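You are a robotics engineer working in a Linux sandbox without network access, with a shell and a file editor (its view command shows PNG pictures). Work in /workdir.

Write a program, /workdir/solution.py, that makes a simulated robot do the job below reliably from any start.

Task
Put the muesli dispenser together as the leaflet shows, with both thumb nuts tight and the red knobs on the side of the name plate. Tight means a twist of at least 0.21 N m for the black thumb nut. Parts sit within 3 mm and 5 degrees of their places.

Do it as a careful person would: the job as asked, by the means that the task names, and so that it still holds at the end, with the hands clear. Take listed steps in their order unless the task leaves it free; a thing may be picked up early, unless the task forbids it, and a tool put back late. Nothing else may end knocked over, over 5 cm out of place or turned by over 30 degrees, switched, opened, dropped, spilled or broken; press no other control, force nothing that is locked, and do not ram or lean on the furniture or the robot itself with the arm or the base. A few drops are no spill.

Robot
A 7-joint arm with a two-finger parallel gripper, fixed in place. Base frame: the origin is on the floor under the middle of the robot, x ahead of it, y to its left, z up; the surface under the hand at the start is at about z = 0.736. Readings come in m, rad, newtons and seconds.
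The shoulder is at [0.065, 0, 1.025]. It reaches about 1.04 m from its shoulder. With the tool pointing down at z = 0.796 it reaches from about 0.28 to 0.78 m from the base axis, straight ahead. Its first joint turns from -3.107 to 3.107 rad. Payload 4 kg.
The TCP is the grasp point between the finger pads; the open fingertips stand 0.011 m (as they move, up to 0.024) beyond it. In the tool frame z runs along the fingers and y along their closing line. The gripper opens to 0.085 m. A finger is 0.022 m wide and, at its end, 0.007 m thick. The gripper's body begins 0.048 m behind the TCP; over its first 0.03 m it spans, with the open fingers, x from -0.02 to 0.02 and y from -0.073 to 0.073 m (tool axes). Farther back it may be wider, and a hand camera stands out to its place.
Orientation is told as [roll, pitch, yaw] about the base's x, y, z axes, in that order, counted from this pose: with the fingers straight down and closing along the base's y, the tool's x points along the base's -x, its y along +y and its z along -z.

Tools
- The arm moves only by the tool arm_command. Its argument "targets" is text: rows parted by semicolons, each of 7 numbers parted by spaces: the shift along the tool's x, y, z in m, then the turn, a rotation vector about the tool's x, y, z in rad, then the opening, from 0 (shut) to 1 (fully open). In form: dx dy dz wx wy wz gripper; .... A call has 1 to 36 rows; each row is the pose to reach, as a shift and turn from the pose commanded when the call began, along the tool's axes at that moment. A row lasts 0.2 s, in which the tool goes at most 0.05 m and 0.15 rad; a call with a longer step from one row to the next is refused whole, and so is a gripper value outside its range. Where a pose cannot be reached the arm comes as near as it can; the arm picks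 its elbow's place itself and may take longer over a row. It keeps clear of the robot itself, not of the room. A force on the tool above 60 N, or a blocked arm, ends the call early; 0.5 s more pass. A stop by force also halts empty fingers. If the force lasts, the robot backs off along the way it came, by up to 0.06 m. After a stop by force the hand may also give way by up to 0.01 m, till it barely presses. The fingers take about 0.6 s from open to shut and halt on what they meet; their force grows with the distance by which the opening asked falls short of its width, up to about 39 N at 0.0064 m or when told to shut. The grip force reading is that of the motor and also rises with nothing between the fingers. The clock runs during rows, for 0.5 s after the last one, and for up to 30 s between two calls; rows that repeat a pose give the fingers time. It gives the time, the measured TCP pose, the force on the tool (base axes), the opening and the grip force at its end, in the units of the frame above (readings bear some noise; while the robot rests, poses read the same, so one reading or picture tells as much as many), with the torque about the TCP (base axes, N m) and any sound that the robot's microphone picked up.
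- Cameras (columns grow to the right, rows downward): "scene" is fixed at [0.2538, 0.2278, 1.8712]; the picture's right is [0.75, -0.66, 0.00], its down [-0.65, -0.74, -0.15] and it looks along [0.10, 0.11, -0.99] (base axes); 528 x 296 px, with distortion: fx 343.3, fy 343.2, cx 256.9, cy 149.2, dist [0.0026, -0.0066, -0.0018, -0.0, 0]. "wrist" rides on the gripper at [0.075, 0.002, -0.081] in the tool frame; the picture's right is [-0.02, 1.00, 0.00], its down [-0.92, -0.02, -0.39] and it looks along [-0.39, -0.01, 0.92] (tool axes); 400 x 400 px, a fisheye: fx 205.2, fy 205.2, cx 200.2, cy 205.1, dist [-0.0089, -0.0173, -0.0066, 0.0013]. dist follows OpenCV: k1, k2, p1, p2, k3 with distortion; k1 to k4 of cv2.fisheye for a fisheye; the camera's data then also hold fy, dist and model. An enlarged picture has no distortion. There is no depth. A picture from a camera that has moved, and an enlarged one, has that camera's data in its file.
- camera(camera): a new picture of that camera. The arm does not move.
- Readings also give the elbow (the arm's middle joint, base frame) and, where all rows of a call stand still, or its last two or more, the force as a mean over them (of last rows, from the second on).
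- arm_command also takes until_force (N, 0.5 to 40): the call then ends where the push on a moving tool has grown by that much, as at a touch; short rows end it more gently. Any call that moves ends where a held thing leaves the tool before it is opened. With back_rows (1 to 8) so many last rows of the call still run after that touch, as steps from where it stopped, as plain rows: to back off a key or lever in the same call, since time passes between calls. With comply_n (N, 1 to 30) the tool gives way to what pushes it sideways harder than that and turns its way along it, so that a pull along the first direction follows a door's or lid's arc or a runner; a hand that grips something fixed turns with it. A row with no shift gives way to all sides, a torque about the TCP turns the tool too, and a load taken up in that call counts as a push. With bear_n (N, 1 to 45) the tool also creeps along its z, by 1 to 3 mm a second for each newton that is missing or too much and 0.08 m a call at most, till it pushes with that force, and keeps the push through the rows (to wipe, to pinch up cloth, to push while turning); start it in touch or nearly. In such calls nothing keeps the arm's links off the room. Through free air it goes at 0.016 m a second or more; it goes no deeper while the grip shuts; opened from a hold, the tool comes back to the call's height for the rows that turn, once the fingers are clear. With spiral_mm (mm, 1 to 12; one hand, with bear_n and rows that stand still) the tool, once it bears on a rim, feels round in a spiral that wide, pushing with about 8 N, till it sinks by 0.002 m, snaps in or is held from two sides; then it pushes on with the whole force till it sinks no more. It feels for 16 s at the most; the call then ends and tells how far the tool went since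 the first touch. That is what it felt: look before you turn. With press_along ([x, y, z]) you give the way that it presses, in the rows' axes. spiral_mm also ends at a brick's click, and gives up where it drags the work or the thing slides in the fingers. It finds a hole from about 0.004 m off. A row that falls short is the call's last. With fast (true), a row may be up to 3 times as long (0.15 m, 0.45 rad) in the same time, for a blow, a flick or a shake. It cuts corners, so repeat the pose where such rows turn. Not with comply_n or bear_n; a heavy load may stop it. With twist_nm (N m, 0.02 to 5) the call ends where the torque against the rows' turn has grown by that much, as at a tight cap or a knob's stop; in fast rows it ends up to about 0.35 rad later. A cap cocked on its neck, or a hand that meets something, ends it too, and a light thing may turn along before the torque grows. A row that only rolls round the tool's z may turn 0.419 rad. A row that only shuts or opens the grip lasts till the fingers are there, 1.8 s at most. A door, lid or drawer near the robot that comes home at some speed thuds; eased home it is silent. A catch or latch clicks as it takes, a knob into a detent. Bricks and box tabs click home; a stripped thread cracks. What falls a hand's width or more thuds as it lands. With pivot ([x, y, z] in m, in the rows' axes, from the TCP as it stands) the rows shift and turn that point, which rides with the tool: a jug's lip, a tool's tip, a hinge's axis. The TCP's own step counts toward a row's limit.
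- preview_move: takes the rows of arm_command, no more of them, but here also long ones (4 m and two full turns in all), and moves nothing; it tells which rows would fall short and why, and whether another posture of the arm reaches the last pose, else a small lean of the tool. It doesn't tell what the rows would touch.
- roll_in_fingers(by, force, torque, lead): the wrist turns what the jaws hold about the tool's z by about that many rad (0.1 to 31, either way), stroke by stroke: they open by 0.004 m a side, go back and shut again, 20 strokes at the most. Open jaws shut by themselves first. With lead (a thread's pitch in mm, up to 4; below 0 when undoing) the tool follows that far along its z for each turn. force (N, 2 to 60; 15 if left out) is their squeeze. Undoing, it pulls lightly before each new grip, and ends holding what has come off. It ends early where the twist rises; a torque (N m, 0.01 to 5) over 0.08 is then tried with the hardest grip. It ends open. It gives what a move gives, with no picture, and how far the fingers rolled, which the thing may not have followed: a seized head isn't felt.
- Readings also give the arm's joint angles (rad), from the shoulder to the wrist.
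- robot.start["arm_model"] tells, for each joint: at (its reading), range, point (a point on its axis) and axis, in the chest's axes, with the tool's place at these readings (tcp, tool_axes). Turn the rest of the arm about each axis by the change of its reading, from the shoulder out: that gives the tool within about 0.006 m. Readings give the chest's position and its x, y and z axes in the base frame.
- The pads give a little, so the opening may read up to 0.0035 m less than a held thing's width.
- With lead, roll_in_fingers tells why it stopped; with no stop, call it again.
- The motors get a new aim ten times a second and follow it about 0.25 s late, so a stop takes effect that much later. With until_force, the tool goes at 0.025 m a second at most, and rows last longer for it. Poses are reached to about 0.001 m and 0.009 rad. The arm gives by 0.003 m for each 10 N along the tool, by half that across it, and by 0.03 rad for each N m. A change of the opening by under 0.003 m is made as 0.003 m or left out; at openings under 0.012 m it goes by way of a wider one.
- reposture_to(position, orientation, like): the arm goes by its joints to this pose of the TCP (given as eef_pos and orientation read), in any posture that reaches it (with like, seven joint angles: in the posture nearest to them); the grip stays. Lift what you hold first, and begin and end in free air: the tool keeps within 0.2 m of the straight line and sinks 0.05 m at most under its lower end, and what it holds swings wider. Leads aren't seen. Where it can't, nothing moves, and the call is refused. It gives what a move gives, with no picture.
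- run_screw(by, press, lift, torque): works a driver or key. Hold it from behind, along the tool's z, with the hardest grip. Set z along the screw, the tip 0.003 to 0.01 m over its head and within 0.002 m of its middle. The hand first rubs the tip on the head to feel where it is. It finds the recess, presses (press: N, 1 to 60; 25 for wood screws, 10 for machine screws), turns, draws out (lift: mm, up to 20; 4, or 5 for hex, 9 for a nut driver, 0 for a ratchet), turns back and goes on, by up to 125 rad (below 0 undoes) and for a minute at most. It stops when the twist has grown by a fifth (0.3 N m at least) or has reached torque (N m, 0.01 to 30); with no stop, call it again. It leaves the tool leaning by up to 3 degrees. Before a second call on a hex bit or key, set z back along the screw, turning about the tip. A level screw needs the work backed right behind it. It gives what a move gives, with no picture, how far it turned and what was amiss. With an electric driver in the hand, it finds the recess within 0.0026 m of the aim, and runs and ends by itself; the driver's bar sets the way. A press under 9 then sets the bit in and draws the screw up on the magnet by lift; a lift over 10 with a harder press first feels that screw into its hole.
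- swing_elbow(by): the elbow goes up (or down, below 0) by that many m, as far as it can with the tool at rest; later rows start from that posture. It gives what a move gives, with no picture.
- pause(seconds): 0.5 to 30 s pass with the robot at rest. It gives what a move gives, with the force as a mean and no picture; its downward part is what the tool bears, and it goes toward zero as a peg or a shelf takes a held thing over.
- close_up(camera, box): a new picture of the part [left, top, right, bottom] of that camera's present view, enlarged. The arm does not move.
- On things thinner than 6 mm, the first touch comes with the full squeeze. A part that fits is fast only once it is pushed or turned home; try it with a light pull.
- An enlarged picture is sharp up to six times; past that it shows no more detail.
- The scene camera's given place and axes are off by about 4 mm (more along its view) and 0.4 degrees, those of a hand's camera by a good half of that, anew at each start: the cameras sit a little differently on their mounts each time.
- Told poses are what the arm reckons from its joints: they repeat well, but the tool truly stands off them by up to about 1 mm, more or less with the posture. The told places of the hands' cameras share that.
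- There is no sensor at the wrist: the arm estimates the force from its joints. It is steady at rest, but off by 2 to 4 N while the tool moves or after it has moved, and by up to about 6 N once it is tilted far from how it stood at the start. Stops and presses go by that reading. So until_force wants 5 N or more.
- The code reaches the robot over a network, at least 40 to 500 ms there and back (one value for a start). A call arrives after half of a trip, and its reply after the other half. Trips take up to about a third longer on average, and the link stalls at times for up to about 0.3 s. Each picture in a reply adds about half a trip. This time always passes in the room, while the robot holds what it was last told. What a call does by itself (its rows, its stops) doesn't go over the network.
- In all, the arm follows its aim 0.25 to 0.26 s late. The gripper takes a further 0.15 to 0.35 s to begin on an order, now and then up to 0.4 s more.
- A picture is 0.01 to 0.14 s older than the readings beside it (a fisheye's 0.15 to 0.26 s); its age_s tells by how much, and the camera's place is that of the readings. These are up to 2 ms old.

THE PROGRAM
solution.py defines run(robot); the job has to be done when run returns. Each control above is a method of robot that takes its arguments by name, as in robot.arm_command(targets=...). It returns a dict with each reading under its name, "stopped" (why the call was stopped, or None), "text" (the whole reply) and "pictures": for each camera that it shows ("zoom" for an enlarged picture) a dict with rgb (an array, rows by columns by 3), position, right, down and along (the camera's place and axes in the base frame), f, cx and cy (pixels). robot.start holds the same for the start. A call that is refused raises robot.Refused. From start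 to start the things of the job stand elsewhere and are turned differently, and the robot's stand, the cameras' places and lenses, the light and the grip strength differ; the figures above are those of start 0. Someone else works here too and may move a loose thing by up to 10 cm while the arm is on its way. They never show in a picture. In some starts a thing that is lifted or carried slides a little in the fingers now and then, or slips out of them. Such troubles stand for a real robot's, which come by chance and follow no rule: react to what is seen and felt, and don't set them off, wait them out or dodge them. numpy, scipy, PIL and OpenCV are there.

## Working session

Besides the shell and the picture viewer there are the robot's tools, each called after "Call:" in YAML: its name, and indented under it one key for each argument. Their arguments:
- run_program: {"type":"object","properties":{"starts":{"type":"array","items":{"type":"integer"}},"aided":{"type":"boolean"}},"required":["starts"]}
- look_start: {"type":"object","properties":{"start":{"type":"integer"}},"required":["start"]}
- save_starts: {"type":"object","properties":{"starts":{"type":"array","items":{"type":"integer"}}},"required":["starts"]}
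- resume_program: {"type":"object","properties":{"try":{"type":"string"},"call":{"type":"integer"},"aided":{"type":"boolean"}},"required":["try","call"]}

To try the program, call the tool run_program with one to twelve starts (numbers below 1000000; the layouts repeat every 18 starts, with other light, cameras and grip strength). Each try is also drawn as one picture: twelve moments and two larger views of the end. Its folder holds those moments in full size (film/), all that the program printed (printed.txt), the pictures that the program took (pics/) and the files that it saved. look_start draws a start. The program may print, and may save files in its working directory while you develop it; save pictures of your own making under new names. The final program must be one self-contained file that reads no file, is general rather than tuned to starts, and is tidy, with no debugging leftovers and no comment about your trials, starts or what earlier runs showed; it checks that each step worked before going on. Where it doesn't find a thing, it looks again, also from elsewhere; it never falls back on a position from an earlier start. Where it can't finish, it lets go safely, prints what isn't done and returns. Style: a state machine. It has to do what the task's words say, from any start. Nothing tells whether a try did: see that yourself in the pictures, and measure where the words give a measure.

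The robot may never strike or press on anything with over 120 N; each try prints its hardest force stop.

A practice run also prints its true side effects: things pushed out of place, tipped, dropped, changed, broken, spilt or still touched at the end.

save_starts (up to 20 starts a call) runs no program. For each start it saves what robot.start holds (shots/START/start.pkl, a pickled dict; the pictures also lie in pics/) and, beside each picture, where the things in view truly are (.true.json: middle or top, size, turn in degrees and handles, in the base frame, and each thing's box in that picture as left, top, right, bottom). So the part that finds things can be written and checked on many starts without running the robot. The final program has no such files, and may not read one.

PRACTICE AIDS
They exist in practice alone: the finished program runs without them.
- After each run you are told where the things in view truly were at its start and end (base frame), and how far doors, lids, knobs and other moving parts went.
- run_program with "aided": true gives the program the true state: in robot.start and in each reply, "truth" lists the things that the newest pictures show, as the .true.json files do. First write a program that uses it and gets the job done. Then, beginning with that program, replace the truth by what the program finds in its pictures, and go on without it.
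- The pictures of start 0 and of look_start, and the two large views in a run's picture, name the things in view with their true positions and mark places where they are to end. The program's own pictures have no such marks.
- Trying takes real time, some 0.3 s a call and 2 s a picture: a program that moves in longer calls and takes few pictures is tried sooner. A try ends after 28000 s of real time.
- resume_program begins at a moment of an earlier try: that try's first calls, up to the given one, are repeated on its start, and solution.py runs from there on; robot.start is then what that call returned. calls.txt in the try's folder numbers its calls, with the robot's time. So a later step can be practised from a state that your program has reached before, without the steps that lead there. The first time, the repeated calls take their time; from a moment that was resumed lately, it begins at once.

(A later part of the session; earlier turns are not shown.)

Call:
run_program:
  starts: [0,5,2]
  aided: true

```text
start 0: the program did not end by itself; ended at 31626 s after 22219 calls; force stops 0; side effects: none; picture: runs/010_start0/film.png
truly, at the start (base frame, m): muesli dispenser base middle [0.434, 0.416, 0.81], turned -33.0 degrees; crumb pan middle [0.097, 0.465, 0.745], turned -49.0 degrees; wire grate middle [0.521, 0.098, 0.752], turned -58.0 degrees; dispenser deck middle [0.334, 0.282, 0.741], turned 160.0 degrees; portion chute middle [0.324, 0.624, 0.781], turned -127.0 degrees; paddle wheel middle [0.055, 0.697, 0.754], turned -166.0 degrees; muesli hopper middle [0.216, 0.684, 0.804], turned -48.0 degrees; muesli hopper lid middle [0.201, 0.55, 0.754], turned -2.0 degrees; portion chute middle [0.683, 0.059, 0.781], turned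 -175.0 degrees; paddle wheel middle [0.56, 0.211, 0.754], turned -144.0 degrees; muesli hopper middle [0.8, 0.356, 0.804], turned 71.0 degrees; muesli hopper lid middle [0.727, 0.189, 0.754], turned 24.0 degrees; black thumb nut middle [0.154, 0.764, 0.744], turned 10.0 degrees; black thumb nut middle [0.446, 0.047, 0.744], turned -69.0 degrees
truly, at the end (base frame, m): muesli dispenser base middle [0.434, 0.416, 0.81], turned -33.0 degrees; crumb pan middle [0.435, 0.416, 0.762], turned 147.0 degrees; wire grate middle [0.521, 0.098, 0.752], turned -58.0 degrees; dispenser deck middle [0.334, 0.282, 0.741], turned 160.0 degrees; portion chute middle [0.324, 0.624, 0.781], turned -127.0 degrees; paddle wheel middle [0.055, 0.697, 0.754], turned -166.0 degrees; muesli hopper middle [0.216, 0.684, 0.804], turned -48.0 degrees; muesli hopper lid middle [0.201, 0.55, 0.754], turned -2.0 degrees; portion chute middle [0.683, 0.059, 0.781], turned -175.0 degrees; paddle wheel middle [0.586, 0.222, 0.754], turned 0.0 degrees; muesli hopper middle [0.8, 0.356, 0.804], turned 71.0 degrees; muesli hopper lid middle [0.727, 0.189, 0.754], turned 24.0 degrees; black thumb nut middle [0.154, 0.764, 0.744], turned 10.0 degrees; black thumb nut middle [0.011, 0.513, 0.744], turned 22.0 degrees; muesli dispenser leaflet middle [0.627, 0.625, 0.871], turned -43.0 degrees
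lenient pan the part does not go home
lenient pan the part is not in its place

start 5: the program ran to its end; ended at 781 s after 316 calls; force stops 0; side effects: md wheel0 is still touched; picture: runs/010_start5/film.png
truly, at the start (base frame, m): muesli dispenser base middle [0.512, 0.026, 0.809], turned -86.0 degrees; crumb pan middle [0.276, 0.331, 0.747], turned 105.0 degrees; wire grate middle [0.412, -0.406, 0.754], turned 95.0 degrees; dispenser deck middle [0.359, -0.002, 0.743], turned -79.0 degrees; portion chute middle [0.544, 0.361, 0.781], turned 154.0 degrees; paddle wheel middle [0.4, 0.402, 0.756], turned 168.0 degrees; muesli hopper middle [0.678, 0.421, 0.803], turned -132.0 degrees; muesli hopper lid middle [0.43, 0.265, 0.756], turned -78.0 degrees; portion chute middle [0.658, -0.053, 0.781], turned -176.0 degrees; paddle wheel middle [0.518, -0.382, 0.756], turned 0.0 degrees; muesli hopper middle [0.655, -0.364, 0.803], turned 16.0 degrees; muesli hopper lid middle [0.586, -0.227, 0.756], turned -71.0 degrees; black thumb nut middle [0.6, 0.182, 0.746], turned 9.0 degrees; black thumb nut middle [0.723, -0.223, 0.746], turned -176.0 degrees
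truly, at the end (base frame, m): muesli dispenser base middle [0.512, 0.026, 0.809], turned -86.0 degrees; crumb pan middle [0.512, 0.027, 0.76], turned -86.0 degrees; wire grate middle [0.51, 0.026, 0.771], turned 94.0 degrees; dispenser deck middle [0.512, 0.027, 0.867], turned -86.0 degrees; portion chute middle [0.508, 0.082, 0.888], turned 94.0 degrees; paddle wheel middle [0.399, 0.399, 0.816], turned 168.0 degrees; muesli hopper middle [0.678, 0.421, 0.803], turned -132.0 degrees; muesli hopper lid middle [0.43, 0.265, 0.756], turned -78.0 degrees; portion chute middle [0.517, -0.042, 0.9], turned -86.0 degrees; paddle wheel middle [0.494, 0.08, 0.896], turned -85.0 degrees; muesli hopper middle [0.655, -0.364, 0.803], turned 16.0 degrees; muesli hopper lid middle [0.586, -0.227, 0.756], turned -71.0 degrees; black thumb nut middle [0.503, 0.154, 0.879], turned 143.0 degrees; black thumb nut middle [0.521, -0.102, 0.879], turned -18.0 degrees
gripper_force: 0.1
joint angles: [1.054, 0.766, 1.215, 1.712, -0.773, 1.189, -3.054]
elbow: [0.2149, 0.2532, 1.3239]
chest position: [-0.0001, 0.0001, 1.025]
chest axes: [[1.0, 0.0, 0.0], [0.0, 1.0, 0.0]
time: 425.1
eef_pos: [0.5018, 0.1534, 0.9023]
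orientation: [-0.021, -0.017, 0.532]
wrist_force: [-1.0, -1.1, 1.4]
mean force: [-1.03, -1.1, 1.41]
torque: [0.08, -0.03, 0.01]
gripper_width: 0.038
gripper_force: 0.1
joint angles: [0.935, 0.646, 0.942, 1.702, -0.574, 1.072, -2.426]
elbow: [0.219, 0.202, 1.3579]
chest position: [-0.0001, 0.0001, 1.025]
chest axes: [[1.0, 0.0, 0.0], [0.0, 1.0, 0.0], [0
time: 532.6
eef_pos: [0.5209, -0.102, 0.9055]
orientation: [0.021, -0.031, -0.805]
wrist_force: [-1.0, -2.8, 0.9]
mean force: [-0.8, -2.77, 1.04]
torque: [0.32, -0.15, 0.03]
gripper_width: 0.038
gripper_force: 0.1
joint angles: [0.468, 0.733, 1.155, 1.702, -0.742, 1.168, -3.061]
elbow: [0.3189, 0.1211, 1.3339]
chest position: [-0.0001, 0.0001, 1.025]
chest axes: [[1.0, 0.0, 0.0], [0.0, 1.0, 0.0], 
time: 592.7
eef_pos: [0.521, -0.1019, 0.9047]
orientation: [0.002, -0.029, -0.805]
wrist_force: [-0.9, -2.2, 1.2]
mean force: [-0.97, -2.2, 1.18]
torque: [0.29, -0.09, 0.03]
gripper_width: 0.038
gripper_force: 0.0
joint angles: [0.483, 0.756, 1.18, 1.691, -0.745, 1.187, -3.065]
elbow: [0.3242, 0.128, 1.327]
chest position: [-0.0001, 0.0001, 1.025]
chest axes: [[1.0, 0.0, 0.0], [0.0, 1.0, 0.0], [0.
time: 633.1
eef_pos: [0.5208, -0.1017, 0.9042]
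orientation: [-0.024, -0.019, 0.073]
wrist_force: [-0.5, -2.7, 0.5]
mean force: [-0.53, -2.59, 0.47]
torque: [0.45, -0.09, 0.07]
gripper_width: 0.038
gripper_force: 0.2
joint angles: [0.374, 0.644, 0.929, 1.688, -0.565, 1.073, -2.344]
elbow: [0.3019, 0.0859, 1.3579]
chest position: [-0.0001, 0.0001, 1.025]
chest axes: [[1.0, 0.0, 0.0], [0.0, 1.0, 0.0]
lenient right chute the base is not where it was
lenient right chute the base is not where it was
lenient right chute the base is not where it was
lenient left wheel the base is not where it was
lenient left wheel the base is not where it was
lenient left wheel the base is not where it was
        ~~~~~~~~~~~~~~~~~~~~~~^^^^^^^^^^^^^^^^^^^^^^^^^^^^^^^^^^^^
  File "solution.py", line 1680, in g
    try: r = f(**kw)
             ~^^^^^^
           ~~~~~~~~~~~~^^
Refused: row 22 steps farther than a row can; nothing moved

start 2: the program ran to its end; ended at 2649 s after 1829 calls; force stops 0; side effects: none; picture: runs/010_start2/film.png
truly, at the start (base frame, m): muesli dispenser base middle [0.57, 0.037, 0.813], turned -103.0 degrees; crumb pan middle [0.45, 0.321, 0.751], turned -105.0 degrees; wire grate middle [0.371, -0.254, 0.758], turned -86.0 degrees; dispenser deck middle [0.418, 0.037, 0.747], turned -95.0 degrees; portion chute middle [0.716, 0.033, 0.785], turned 5.0 degrees; paddle wheel middle [0.574, 0.387, 0.76], turned 5.0 degrees; muesli hopper middle [0.716, 0.23, 0.808], turned 161.0 degrees; muesli hopper lid middle [0.589, 0.253, 0.76], turned -108.0 degrees; portion chute middle [0.709, -0.137, 0.785], turned -140.0 degrees; paddle wheel middle [0.597, -0.507, 0.76], turned 113.0 degrees; muesli hopper middle [0.641, -0.252, 0.808], turned -115.0 degrees; muesli hopper lid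 middle [0.484, -0.258, 0.76], turned 11.0 degrees; black thumb nut middle [0.713, 0.399, 0.75], turned 121.0 degrees; black thumb nut middle [0.529, -0.377, 0.75], turned 56.0 degrees
truly, at the end (base frame, m): muesli dispenser base middle [0.57, 0.037, 0.813], turned -103.0 degrees; crumb pan middle [0.572, 0.04, 0.768], turned -103.0 degrees; wire grate middle [0.371, -0.254, 0.758], turned -86.0 degrees; dispenser deck middle [0.418, 0.037, 0.747], turned -95.0 degrees; portion chute middle [0.716, 0.033, 0.785], turned 5.0 degrees; paddle wheel middle [0.574, 0.387, 0.76], turned 5.0 degrees; muesli hopper middle [0.716, 0.23, 0.808], turned 161.0 degrees; muesli hopper lid middle [0.589, 0.253, 0.76], turned -108.0 degrees; portion chute middle [0.709, -0.137, 0.785], turned -140.0 degrees; paddle wheel middle [0.597, -0.507, 0.76], turned 113.0 degrees; muesli hopper middle [0.641, -0.252, 0.808], turned -115.0 degrees; muesli hopper lid middle [0.445, 0.287, 0.76], turned 67.0 degrees; black thumb nut middle [0.713, 0.399, 0.75], turned 121.0 degrees; black thumb nut middle [0.583, -0.365, 0.755], turned -41.0 degrees
lenient pan the part does not go home
lenient pan the part is not in its place
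trouble grate stopped in row 5: the held thing left the tool; the commanded pose is now the measured one
```

```bash
cd /workdir; ls; ls runs; du -sh runs/*; wc -l src/*.py dev/*.py; df -h /workdir
```

```text
__pycache__
dev
mk.sh
mont.py
pics
runs
shots
solution.py
src
start0
tmp
002_start1
003_start5
004_start5
005_start5
006_start11
006_start5
007_start0
007_start1
007_start13
007_start15
007_start16
007_start2
007_start3
007_start7
007_start8
007_start9
008_start0
008_start2
008_start5
009_start0
009_start2
009_start5
010_start0
010_start2
010_start5
528K	runs/002_start1
6.7M	runs/003_start5
8.6M	runs/004_start5
92M	runs/005_start5
18M	runs/006_start11
37M	runs/006_start5
18M	runs/007_start0
19M	runs/007_start1
19M	runs/007_start13
19M	runs/007_start15
20M	runs/007_start16
18M	runs/007_start2
18M	runs/007_start3
19M	runs/007_start7
20M	runs/007_start8
19M	runs/007_start9
24M	runs/008_start0
20M	runs/008_start2
29M	runs/008_start5
23M	runs/009_start0
22M	runs/009_start2
25M	runs/009_start5
1.8G	runs/010_start0
261M	runs/010_start2
95M	runs/010_start5
    91 src/a_geom.py
   184 src/b_shape.py
   187 src/c_parts.py
    92 src/c_parts2.py
   259 src/d_vision.py
   141 src/e_search.py
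   173 src/f_arm.py
   149 src/g_plan.py
   390 src/h_job.py
    31 dev/det.py
    23 dev/dv.py
    18 dev/fing.py
    92 dev/hook.py
    30 dev/lib.py
   114 dev/mdl.py
    17 dev/pan.py
    36 dev/pl.py
     9 dev/plot.py
     4 dev/sub.py
    42 dev/x0.py
    86 dev/x1.py
  2168 total
Filesystem      Size  Used Avail Use% Mounted on
/dev/vda        252G  4.2G   77G   6% /
```

```bash
cd /workdir; cat src/h_job.py
```

```text
# ------------------------------------------------------------------- the job

TABLE_ABOUT = 0.74
HOVER, OVERVIEW = 0.03, 0.15
IN_HAND = (1.5 * MM, 0.3 * MM, 0.7 * MM, 0.7 * DEG, 3 * DEG, 0.2 * DEG, 0)
SEATED = (1 * MM, 1 * MM, 0.3 * MM, 0.2 * DEG, 0.2 * DEG, 1 * DEG, 0)
STANDING = (3 * MM, 3 * MM, 0.7 * MM, 0, 0, 0.03, 0)
LOOSE = (4 * MM, 4 * MM, 4 * MM, 0.1, 0.1, 0.1, 0)


class Trouble(Exception):
    """A step did not go as planned."""


@dataclass
class Errand:
    """One part is taken in a grip, to its seat (turned into a like pose) or to a spot on the table."""
    part: Body
    grip: Grip
    turned: np.ndarray = None
    spot: np.ndarray = None


class Job:
    """A state machine: each state is a method that gives the next state, or None at the end."""

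    def __init__(self, robot):
        self.arm = Arm(robot)
        self.room = Room(TABLE_ABOUT)
        self.steps = leaflet_steps()
        self.built = {"base": np.eye(4)}
        self.errand = self.load = None
        self.views = []

    def run(self):
        state = self.unfold
        while state:
            try:
                state = self.enter(state)
            except Trouble as trouble:
                print("trouble", self.step.name, trouble)
                return

    def enter(self, state):
        return state()

    # ---- helpers

    @property
    def step(self):
        return self.steps[0]

    @property
    def scale(self):
        return self.room.stand.size * MM

    @property
    def part(self):
        return self.errand.part

    @property
    def grip(self):
        return self.errand.grip

    def seat(self):
        """Where the part of the present step belongs."""
        return self.room.stand.pose @ self.built[self.step.support] @ frame(np.array(self.step.seat) * self.scale)

    def travel(self, goal):
        arm = self.arm
        legs = self.room.route(arm.pose, goal, arm.opening, self.load)
        if legs is None:
            raise Trouble("there is no free way")
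        rows = [pose for leg in legs if max(gap_between(leg[0], leg[-1])) > 1e-4 for pose in paced(leg, 1.0)]
        self.expect(arm.follow(rows + [goal] * 2), goal)

    def expect(self, stopped, goal):
        distance, angle = gap_between(self.arm.pose, goal)
        if stopped or distance > 5 * MM or angle > 2 * DEG:
            raise Trouble(stopped or "the arm fell short")

    def views_of(self, body):
        views = [self.arm.look(body.point(sight[:3]), sight[3] * body.size * MM) for sight in KINDS[body.kind].sights]
        return [view for view in views if view]

    def middle_bearing(self):
        """The scene camera looks at the middle of the work."""
        eye = told_pose(self.arm.lenses["scene"].data)
        spot = eye[:3, 3] + eye[:3, 2] * (self.room.table - eye[2, 3]) / eye[2, 2] - SHOULDER
        return math.atan2(spot[1], spot[0])

    def lookout(self, bearing, radius):
        return within_reach(pose_of([bearing, radius, self.room.table + 0.39, 0, -15 * DEG, 0]))

    def look_down(self, outward):
        spot = (self.arm.pose @ self.arm.eye)[:3, 3] * (1, 1, 0) + UP * self.room.table
        return self.arm.look(spot + unit((spot - SHOULDER) * (1, 1, 0)) * outward, 0.23)

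    def missing(self):
        kinds = [step.kind for step in self.steps]
        for body in self.room.loose:
            kinds.remove(body.kind)
        return kinds

    def nearest_likeness(self, kind, pose, target):
        """Of the poses in which a part looks the same, the one nearest to the target."""
        if KINDS[kind].copies > 12:
            return pose @ upright((0, 0, 0), yaw_of(inverse(pose) @ target))
        return min((pose @ like for like in KINDS[kind].likenesses()), key=lambda p: gap_between(p, target)[1])

    def fit_stand(self, views, others):
        stand = self.room.stand
        fit = Fit(stand, views, self.room.bodies(but=stand) + others, stand.pose, STANDING, 4 * MM, 0.8 * MM)
        if fit.share < 0.4:
            raise Trouble("the base is not where it was")
        self.room.stand = fit.body

    def fit_load(self, views):
        tool = self.arm.pose
        held = self.load.at(tool @ self.load.pose)
        fit = Fit(held, views, self.room.bodies(), tool @ self.grip.pinch, IN_HAND, 5 * MM, 0.7 * MM)
        if fit.share < 0.3:
            raise Trouble("the part is not in the fingers")
        if held.shape.glossy and np.linalg.norm(fit.body.corners() - held.corners(), axis=1).max() < 5 * MM:
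            return held
        self.load = fit.body.at(inverse(tool) @ fit.body.pose)
        return fit.body

    # ---- states

    def unfold(self):
        arm = self.arm
        high = within_reach(raised(arm.pose, max(self.room.table + 0.39 - arm.pose[2, 3], 0)))
        arm.line(high, speed=0.2)
        if arm.joints[1] < 0 or abs(arm.joints[2]) > 0.6:
            arm.reposture(self.lookout(self.middle_bearing(), 0.45))
        return self.survey

    def survey(self):
        middle = self.middle_bearing()
        for radius, bearings, outwards in ((0.6, (55, 33, 11, -11, -33, -55), (0.04, 0.26)),
                                           (0.33, (-51, -17, 17, 51), (0.04,))):
            for bearing in bearings:
                self.travel(self.lookout(middle + bearing * DEG, radius))
                self.views += filter(None, map(self.look_down, outwards))
        return self.find_base

    def chart(self):
        middle = np.mean([view.pose[:3, 3] for view in self.views], 0)
        return Chart(self.views, self.room.table, middle, 0.64)

    def find_base(self):
        room, chart = self.room, self.chart()
        base = Body("base", SHAPES["base"], frame(), 0.96)
        fits = best_fits(chart.places(base, yaws_for(base), 3, []), self.views, [], (*ON_TABLE[:2], 0.01, 0, 0, 0.1, 0.04))
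        if not fits:
            raise Trouble("the base is not in sight")
        room.stand = fits[0].body
        facing = self.middle_bearing() - math.pi / 2 + np.arange(-45, 45, 1.2) * DEG
        places = [place for size in np.arange(0.83, 1.04, 0.025) for place in
                  chart.places(Body("leaflet", SHAPES["leaflet"], frame(), size), facing, 1, [])]
        fits = best_fits(sorted(places, key=lambda place: -place[0])[:3], self.views, [room.stand], (*ON_TABLE[:6], 0.02))
        room.leaflet = fits[0].body if fits else None
        return self.calibrate

    def calibrate(self):
        room, views = self.room, []
        bearing, radius = polar_of(frame(room.stand.position, turn(X * math.pi)))[:2]
        for spin, height, lean, inward in ((2.4, 0.27, 0, 0), (1.3, 0.22, 0.3, 0.1), (0, 0.36, 0.1, 0),
                                           (-1.3, 0.22, 0, 0.03), (-2.4, 0.26, 0.4, 0.1)):
            pose = within_reach(pose_of([bearing, min(radius - inward, 0.58), room.table + height, 0, -lean, spin]))
            while room.free_space(pose, self.arm.opening, room.bodies(), limit=0.04) < 0.03:
                pose = within_reach(raised(pose, 0.02))
            self.travel(pose)
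            views += self.views_of(room.stand)
        calibrate(self.arm.lenses["wrist"], [room.stand], views + nearest_views(self.views, room.stand, 4), [])
        room.table = room.stand.position[2]
        if room.leaflet:
            fits = best_fits([(1, room.leaflet.at(raised(room.leaflet.pose, room.table - room.leaflet.position[2])))],
                             self.views, [room.stand], (*ON_TABLE[:6], 0.02))
            room.leaflet = fits[0].body if fits else room.leaflet
        self.grips = {kind: grips_for(kind, room.stand.size) for kind in KINDS}
        return self.find_parts

    def find_parts(self):
        room, chart = self.room, self.chart()
        for kind in ("deck", "pan", "grate", "hopper", "lid", "chute", "wheel", "nut"):
            if kind in self.missing():
                body = resting(Body(kind, SHAPES[kind], frame(), room.stand.size))
                for fit in best_fits(chart.places(body, yaws_for(body), 5, room.bodies()), self.views, room.bodies()):
                    apart = all(norm(fit.body.centre - other.centre) > 0.03 for other in room.loose)
                    if kind in self.missing() and apart and clearance(fit.body, room.bodies()) > -2 * MM:
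                        room.loose.append(fit.body)
        if self.missing():
            print("missing", self.missing())
        feet = np.vstack([body.corners()[:, :2] for body in room.bodies()])
        room.known_top = cv2.convexHull(feet.astype(np.float32))[:, 0]
        return self.choose

    def direct_errand(self, parts, rise):
        best, bound = None, math.inf
        for part in parts:
            plan = self.room.transfer(part, self.seat(), rise, self.grips[part.kind], bound)
            if plan:
                bound, grip, part.pose, left = plan
                best = Errand(part, grip, turned=inverse(self.seat()) @ left)
        return best

    def errand_aside(self, part, rise=None):
        """An errand to a free spot; with a rise, to one from which the part can go on to its seat."""
        room, obstacles = self.room, self.room.bodies(but=part)
        takers = room.workable(part, APPROACH, self.grips[part.kind], obstacles, 8)
        leavers = rise and room.workable(part.at(self.seat()), rise, self.grips[part.kind], obstacles, 6)
        for spot in room.spots(part) if takers else ():
            best, bound = None, math.inf
            for yaw in np.arange(0, 2 * math.pi / KINDS[part.kind].copies, 30 * DEG):
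                there = part.at(upright(spot, yaw) @ resting(part).pose)
                onward = min([grip.cost + room.stance(grip, there, APPROACH, obstacles)[0] for grip in leavers],
                             default=math.inf) if rise else 0
                plan = onward < bound and room.transfer(part, there.pose, APPROACH, takers, bound - onward)
                if plan:
                    bound, best = plan[0] + onward, plan
            if best:
                part.pose = best[2]
                return Errand(part, best[1], spot=best[3])
        return None

    def errand_for_room(self, part):
        """An errand that takes a loose neighbour out of the hand's way."""
        room = self.room
        obstacles = room.bodies(but=part)
        for neighbour in sorted(room.loose, key=lambda body: norm(body.centre - part.centre))[1:5]:
            obstacles.remove(neighbour)
            if room.workable(part, APPROACH, self.grips[part.kind], obstacles, 1):
                return self.errand_aside(neighbour)
        return None

    def choose(self):
        if not self.steps:
            return None
        rise = self.step.entry * self.scale + HOVER
        parts = sorted((body for body in self.room.loose if body.kind == self.step.kind),
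                       key=lambda body: norm(body.centre - self.seat()[:3, 3]))
        errands = itertools.chain([self.direct_errand(parts, rise)], (self.errand_aside(part, rise) for part in parts),
                                  map(self.errand_for_room, parts))
        self.errand = next(filter(None, errands), None)
        if not self.errand:
            raise Trouble("no grip")
        return self.approach

    def approach(self):
        room, views = self.room, []
        for height in (OVERVIEW, APPROACH):
            tool = self.part.pose @ self.grip.pose
            self.travel(within_reach(shifted(tool, way_out(tool) * height)))
            views += self.views_of(self.part)[:2 if height == OVERVIEW else 3]
            fits = [Fit(self.part.at(self.part.seat((0, 0, 0), angle * DEG)), views, room.bodies(but=self.part),
                        frame(self.part.position), ON_TABLE, 4 * MM, 0.8 * MM)
                    for angle in ((0, 90) if self.part.kind == "chute" else (0,))]
            fit = max(fits, key=lambda fit: fit.share)
            if fit.share < 0.4:
                raise Trouble("the part is not where it was")
            distance, angle = gap_between(fit.body.pose, self.part.pose)
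            self.part.pose = fit.body.pose
            if angle > 20 * DEG:
                return self.choose
            if height == OVERVIEW:
                self.arm.grip(self.grip.gape)
        return self.grasp

    def grasp(self):
        arm, tool = self.arm, self.part.pose @ self.grip.pose
        near = shifted(tool, way_out(tool) * 0.03)
        self.expect(arm.line(near, rest=0), near)
        self.expect(arm.line(tool, speed=0.025, until_force=10), tool)
        arm.grip(0)
        self.room.loose.remove(self.part)
        slip = (inverse(arm.pose) @ tool)[:3, 3] * (1, 0, 1)
        self.load = self.part.at(frame(slip) @ inverse(self.grip.pose))
        if abs(arm.opening - self.grip.width) > 5 * MM or arm.opening < 1 * MM:
            raise Trouble("the fingers missed")
        return self.lift

    def lift(self):
        arm, high = self.arm, raised(self.arm.pose, APPROACH)
        self.expect(arm.line(high, speed=0.08), high)
        self.fit_load(self.views_of(self.load.at(arm.pose @ self.load.pose)))
        return self.bring if self.errand.spot is None else self.set_down

    def set_down(self):
        arm, spot = self.arm, self.errand.spot
        self.travel(raised(spot @ inverse(self.load.pose), 0.03))
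        self.fit_load(self.views_of(self.load.at(arm.pose @ self.load.pose)))
        arm.line(raised(spot @ inverse(self.load.pose), 4 * MM), speed=0.025, rest=0, until_force=8)
        arm.line(raised(spot @ inverse(self.load.pose), -1 * MM), speed=0.006, until_force=8)
        self.let_go()
        self.part.pose = spot
        return self.choose

    def tool_for(self, height):
        """The tool's pose that has the load this far above its seat."""
        return raised(self.seat(), height) @ self.errand.turned @ inverse(self.load.pose)

    def bring(self):
        self.travel(self.tool_for(self.step.entry * self.scale + HOVER))
        return self.align

    def measure(self):
        """The load's pose against its seat."""
        held = self.load.at(self.arm.pose @ self.load.pose)
        views = self.views_of(held)
        held = self.fit_load(views)
        self.fit_stand(views, [held])
        return inverse(self.seat() @ self.errand.turned) @ held.pose

    def align(self):
        arm, entry = self.arm, self.step.entry * self.scale + 4 * MM
        for attempt in range(5):
            off = self.measure()
            foot = self.load.shape.corners * self.scale * (1, 1, 0)
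            miss = np.linalg.norm((carry(off, foot) - foot)[:, :2], axis=1).max()
            low = off[2, 3] < entry + 4 * MM
            if low and miss < (self.step.play + 0.1 * attempt) * MM:
                return self.insert
            rows = paced([arm.pose, self.tool_for(entry + 0.01)], 0.3) if low else [arm.pose]
            goal = self.tool_for(entry)
            self.expect(arm.follow(rows + paced([rows[-1], self.tool_for(entry + 0.008), goal], 0.2) + [goal]), goal)
        raise Trouble("the part does not line up")

    def insert(self):
        arm = self.arm
        if self.step.kind == "nut":
            return self.thread
        stopped = arm.line(self.tool_for(3 * MM), speed=0.015, rest=0, until_force=8)
        stopped = stopped or arm.line(self.tool_for(-0.7 * MM), speed=0.006, until_force=8)
        off = self.measure()
        if off[2, 3] > 2.5 * MM:
            raise Trouble("the part does not go home")
        return self.release

    def thread(self):
        arm = self.arm
        arm.line(self.tool_for(self.step.entry * self.scale - 3 * MM), speed=0.005, until_force=6)
        self.measure()
        for _ in range(3):
            arm.note(arm.robot.roll_in_fingers(by=25, force=20, torque=0.35, lead=1.25))
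            print(arm.reply["text"][:400])
            if arm.reply["stopped"]:
                break
        self.load = self.load.at(inverse(arm.pose) @ self.seat())
        return self.release

    def let_go(self):
        arm = self.arm
        self.part.pose, self.load = arm.pose @ self.load.pose, None
        self.room.loose.append(self.part)
        arm.grip(self.grip.gape)
        away = within_reach(shifted(arm.pose, way_out(arm.pose) * 0.05))
        self.expect(arm.line(away, speed=0.06), away)

    def release(self):
        self.let_go()
        return self.check

    def check(self):
        room, views = self.room, self.views_of(self.part)
        self.fit_stand(views, [])
        seat, others = self.seat(), room.bodies(but=self.part)
        free = Fit(self.part, views, others, self.part.pose, LOOSE, 4 * MM, 0.8 * MM)
        home = Fit(self.part.at(seat), views, others, seat, SEATED, 2 * MM, 0.8 * MM)
        fit = home if home.share > free.share - (0.3 if self.part.shape.glossy else 0.05) else free
        self.part.pose = self.nearest_likeness(self.step.kind, fit.body.pose, seat)
        distance, angle = gap_between(self.part.pose, seat)
        if self.step.kind in ("nut", "wheel"):
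            axis = KINDS[self.step.kind].axis
            angle = norm(shortest_turn(self.part.pose[:3, :3] @ axis, seat[:3, :3] @ axis))
        if fit.share < 0.3 or distance > 2.5 * MM or angle > 4 * DEG:
            raise Trouble("the part is not in its place")
        room.loose.remove(self.part)
        local = inverse(room.stand.pose) @ self.part.pose
        self.built[self.step.name] = upright((*local[:2, 3], (inverse(room.stand.pose) @ seat)[2, 3]), yaw_of(local))
        room.stand = room.stand.joined(self.part)
        self.steps.pop(0)
        return self.choose


def run(robot):
    Job(robot).run()
```

```bash
cd /workdir; cat src/a_geom.py src/b_shape.py
```

```text
import copy
import itertools
import math
from dataclasses import dataclass

import cv2
import numpy as np
from scipy.spatial import ConvexHull
from scipy.spatial.transform import Rotation

MM = 0.001
DEG = math.pi / 180
UP = np.array([0.0, 0.0, 1.0])


# ------------------------------------------------------------------ geometry

def unit(v):
    v = np.asarray(v, float)
    return v / np.maximum(np.linalg.norm(v, axis=-1, keepdims=True), 1e-12)


def norm(v):
    return float(np.linalg.norm(v))


def wrap(angle, period=2 * math.pi):
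    return (angle + period / 2) % period - period / 2


def turn(vector):
    """Rotation matrix of a rotation vector."""
    return cv2.Rodrigues(np.asarray(vector, float))[0]


def turn_vector(matrix):
    return Rotation.from_matrix(matrix).as_rotvec()


def frame(position=(0, 0, 0), rotation=None):
    pose = np.eye(4)
    pose[:3, 3] = position
    if rotation is not None:
        pose[:3, :3] = rotation
    return pose


def upright(position, yaw=0.0):
    return frame(position, turn(UP * yaw))


def inverse(pose):
    return frame(-pose[:3, :3].T @ pose[:3, 3], pose[:3, :3].T)


def carry(pose, points):
    """Points given in a frame, told in that frame's parent."""
    return np.asarray(points, float) @ pose[:3, :3].T + pose[:3, 3]


def shifted(pose, shift):
    return frame(pose[:3, 3] + shift, pose[:3, :3])


def raised(pose, height):
    return shifted(pose, UP * height)


def yaw_of(pose):
    return math.atan2(pose[1, 0] - pose[0, 1], pose[0, 0] + pose[1, 1])


def lean_of(pose):
    return math.acos(np.clip(pose[2, 2], -1, 1))


def shortest_turn(start, end):
    """Rotation vector that takes one direction into another."""
    axis = np.cross(start, end)
    return unit(axis) * math.atan2(norm(axis), np.dot(start, end))


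def gap_between(a, b):
    """Distance and angle between two poses."""
    return norm(a[:3, 3] - b[:3, 3]), norm(turn_vector(a[:3, :3].T @ b[:3, :3]))


def blend(a, b, share):
    spin = turn_vector(a[:3, :3].T @ b[:3, :3])
    return frame(a[:3, 3] + share * (b[:3, 3] - a[:3, 3]), a[:3, :3] @ turn(spin * share))


# -------------------------------------------------------------------- shapes

PLAIN, DARK, WHITE, RED, HAND = range(5)


def circle(radius, sides=48):
    angles = np.arange(sides) * 2 * math.pi / sides
    return radius * np.stack([np.cos(angles), np.sin(angles)], 1)


def oblong(half_x, half_y, corner=0.0):
    """Outline of a rectangle, anticlockwise, its corners rounded or not."""
    points = []
    for k, (sx, sy) in enumerate(((1, 1), (-1, 1), (-1, -1), (1, -1))):
        for angle in (k + np.linspace(0, 1, 4 if corner else 1)) * math.pi / 2:
            points.append((sx * (half_x - corner) + corner * math.cos(angle),
                           sy * (half_y - corner) + corner * math.sin(angle)))
    return np.array(points)


def level(outline, z):
    return np.column_stack([outline, np.full(len(outline), float(z))])


def along_line(corners, spacing, closed=False):
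    """Evenly spaced points on a polyline, and its direction at each."""
    corners = np.asarray(corners, float)
    if closed:
        corners = np.vstack([corners, corners[:1]])
    steps = np.diff(corners, axis=0)
    ends = np.cumsum(np.linalg.norm(steps, axis=1))
    count = max(1, int(ends[-1] / spacing + 0.537))
    at = (np.arange(count) + 0.5) * ends[-1] / count
    piece = np.searchsorted(ends, at)
    directions = unit(steps[piece])
    return corners[piece + 1] - directions * (ends[piece] - at)[:, None], directions


class Shape:
    """A thing's form in mm: convex solids, and points on the edges that a camera may see."""

    def __init__(self, spacing, glossy=False):
        self.spacing, self.glossy = spacing, glossy
        self.solids = []
        self.points = np.zeros((0, 3))
        self.directions = np.zeros((0, 3))
        self.radii = np.zeros(0)
        self.always = np.zeros(0, bool)
        self.corners, self.centre, self.reach = np.zeros((0, 3)), np.zeros(3), 0.0

    def edge(self, corners, closed=False, radius=0.0, always=False, spacing=None):
        """A sharp edge, or both sides of a rod. With always, it shows also where it is no outline."""
        points, directions = along_line(corners, spacing or self.spacing, closed)
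        for side in (radius, -radius) if radius else (0.0,):
            self.points = np.vstack([self.points, points])
            self.directions = np.vstack([self.directions, directions])
            self.radii = np.append(self.radii, np.full(len(points), side))
            self.always = np.append(self.always, np.full(len(points), always))

    def solid(self, corners, paint):
        planes = np.unique(ConvexHull(corners).equations.round(4), axis=0)
        centre = (corners.min(0) + corners.max(0)) / 2
        self.solids.append((planes, paint, centre, np.linalg.norm(corners - centre, axis=1).max(), corners))
        self.corners = np.vstack([solid[4] for solid in self.solids])
        self.centre = (self.corners.min(0) + self.corners.max(0)) / 2
        self.reach = np.linalg.norm(self.corners - self.centre, axis=1).max()

    def prism(self, foot, top, paint=PLAIN, place=np.eye(4), ribs=True, spacing=None):
        foot, top = carry(place, foot), carry(place, top)
        self.solid(np.vstack([foot, top]), paint)
        self.edge(foot, closed=True, spacing=spacing)
        self.edge(top, closed=True, spacing=spacing)
        for rib in zip(foot, top) if ribs else ():
            self.edge(rib, spacing=spacing)

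    def block(self, x, y, z, paint=PLAIN, place=np.eye(4), rounding=0.0):
        low, high = np.sort([x, y, z]).T + np.array([[rounding], [-rounding]])
        outline = oblong(*(high - low)[:2] / 2) + (high + low)[:2] / 2
        foot, top = level(outline, low[2]), level(outline, high[2])
        if not rounding:
            self.prism(foot, top, paint, place)
            return
        ball = rounding * unit(np.mgrid[-1:2, -1:2, -1:2].reshape(3, -1).T)
        self.solid(carry(place, (np.vstack([foot, top])[:, None] + ball).reshape(-1, 3)), paint)
        for k in range(4):
            for rod in ((foot[k - 1], foot[k]), (top[k - 1], top[k]), (foot[k], top[k])):
                self.edge(carry(place, rod), radius=rounding)

    def drum(self, radius, z, paint=PLAIN, place=np.eye(4), top_radius=None, spacing=None):
        sides = 72 if radius > 30 else 36
        foot, top = level(circle(radius, sides), z[0]), level(circle(top_radius or radius, sides), z[1])
        self.prism(foot, top, paint, place, ribs=False, spacing=spacing)
        if top_radius is None:
            self.edge(carry(place, [(0, 0, z[0]), (0, 0, z[1])]), radius=radius, spacing=spacing)


class Body:
    """A shape at a place and in a size."""

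    def __init__(self, kind, shape, pose, size=1.0):
        self.kind, self.shape, self.pose, self.size = kind, shape, pose, size

    def at(self, pose):
        return Body(self.kind, self.shape, pose, self.size)

    def point(self, local):
        return carry(self.pose, np.asarray(local, float) * self.size * MM)

    def local(self, points):
        return carry(inverse(self.pose), points) / (self.size * MM)

    def seat(self, local, yaw=0.0):
        """The pose at a point of the body, turned about the body's z."""
        return self.pose @ upright(np.asarray(local, float) * self.size * MM, yaw)

    @property
    def position(self):
        return self.pose[:3, 3]

    @property
    def centre(self):
        return self.point(self.shape.centre)

    @property
    def reach(self):
        return self.shape.reach * self.size * MM

    def first_hits(self, eye, rays, depth, paint):
        """Lower depth, and set paint, where the unit rays from the eye meet this body first."""
        origin, rays = self.local(eye), rays @ self.pose[:3, :3]
        for planes, colour, centre, reach, _ in self.shape.solids:
            offset = centre - origin
            near = np.flatnonzero(offset @ offset - (rays @ offset) ** 2 < reach ** 2)
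            if not near.size:
                continue
            slope = rays[near] @ planes[:, :3].T + 1e-12
            cut = -(planes[:, :3] @ origin + planes[:, 3]) / slope * self.size * MM
            enter = np.where(slope < 0, cut, -np.inf).max(1)
            hit = (enter > 0) & (enter < np.where(slope > 0, cut, np.inf).min(1)) & (enter < depth[near])
            depth[near[hit]], paint[near[hit]] = enter[hit], colour

    def distance_to(self, points, limit):
        """A lower bound on the distance from the points, no more than the limit."""
        scale = self.size * MM
        points, least = self.local(points), limit / scale
        points = points[np.linalg.norm(points - self.shape.centre, axis=1) < self.shape.reach + least]
        for planes, _, _, _, corners in self.shape.solids if len(points) else ():
            outside = np.maximum(np.maximum(corners.min(0) - points, points - corners.max(0)), 0)
            rough = np.linalg.norm(outside, axis=1)
            near = rough <= max(least, 0)
            if near.any():
                depth = (points[near] @ planes[:, :3].T + planes[:, 3]).max(1)
                least = min(least, np.where(depth > 0, np.maximum(depth, rough[near]), depth).min())
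        return least * scale

    def skin(self):
        return self.point(self.shape.points)

    def corners(self):
        return self.point(self.shape.corners)

    def joined(self, other):
        """One body made of this one and another that sits on it."""
        shape, added = copy.deepcopy(self.shape), other.shape
        for _, paint, _, _, corners in added.solids:
            shape.solid(self.local(other.point(corners)), paint)
        shape.points = np.vstack([shape.points, self.local(other.skin())])
        shape.directions = np.vstack([shape.directions, added.directions @ other.pose[:3, :3].T @ self.pose[:3, :3]])
        shape.radii, shape.always = np.append(shape.radii, added.radii), np.append(shape.always, added.always)
        return Body(self.kind, shape, self.pose, self.size)


def clearance(body, others, limit=0.02):
    """How near a body comes to any of the others, up to the limit."""
    least, skin = limit, body.skin()
    for other in others:
        if norm(other.centre - body.centre) < other.reach + body.reach + least:
            least = other.distance_to(skin, least)
            if least < 0:
                break
            least = body.distance_to(other.skin()[::2], least)
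    return least
```

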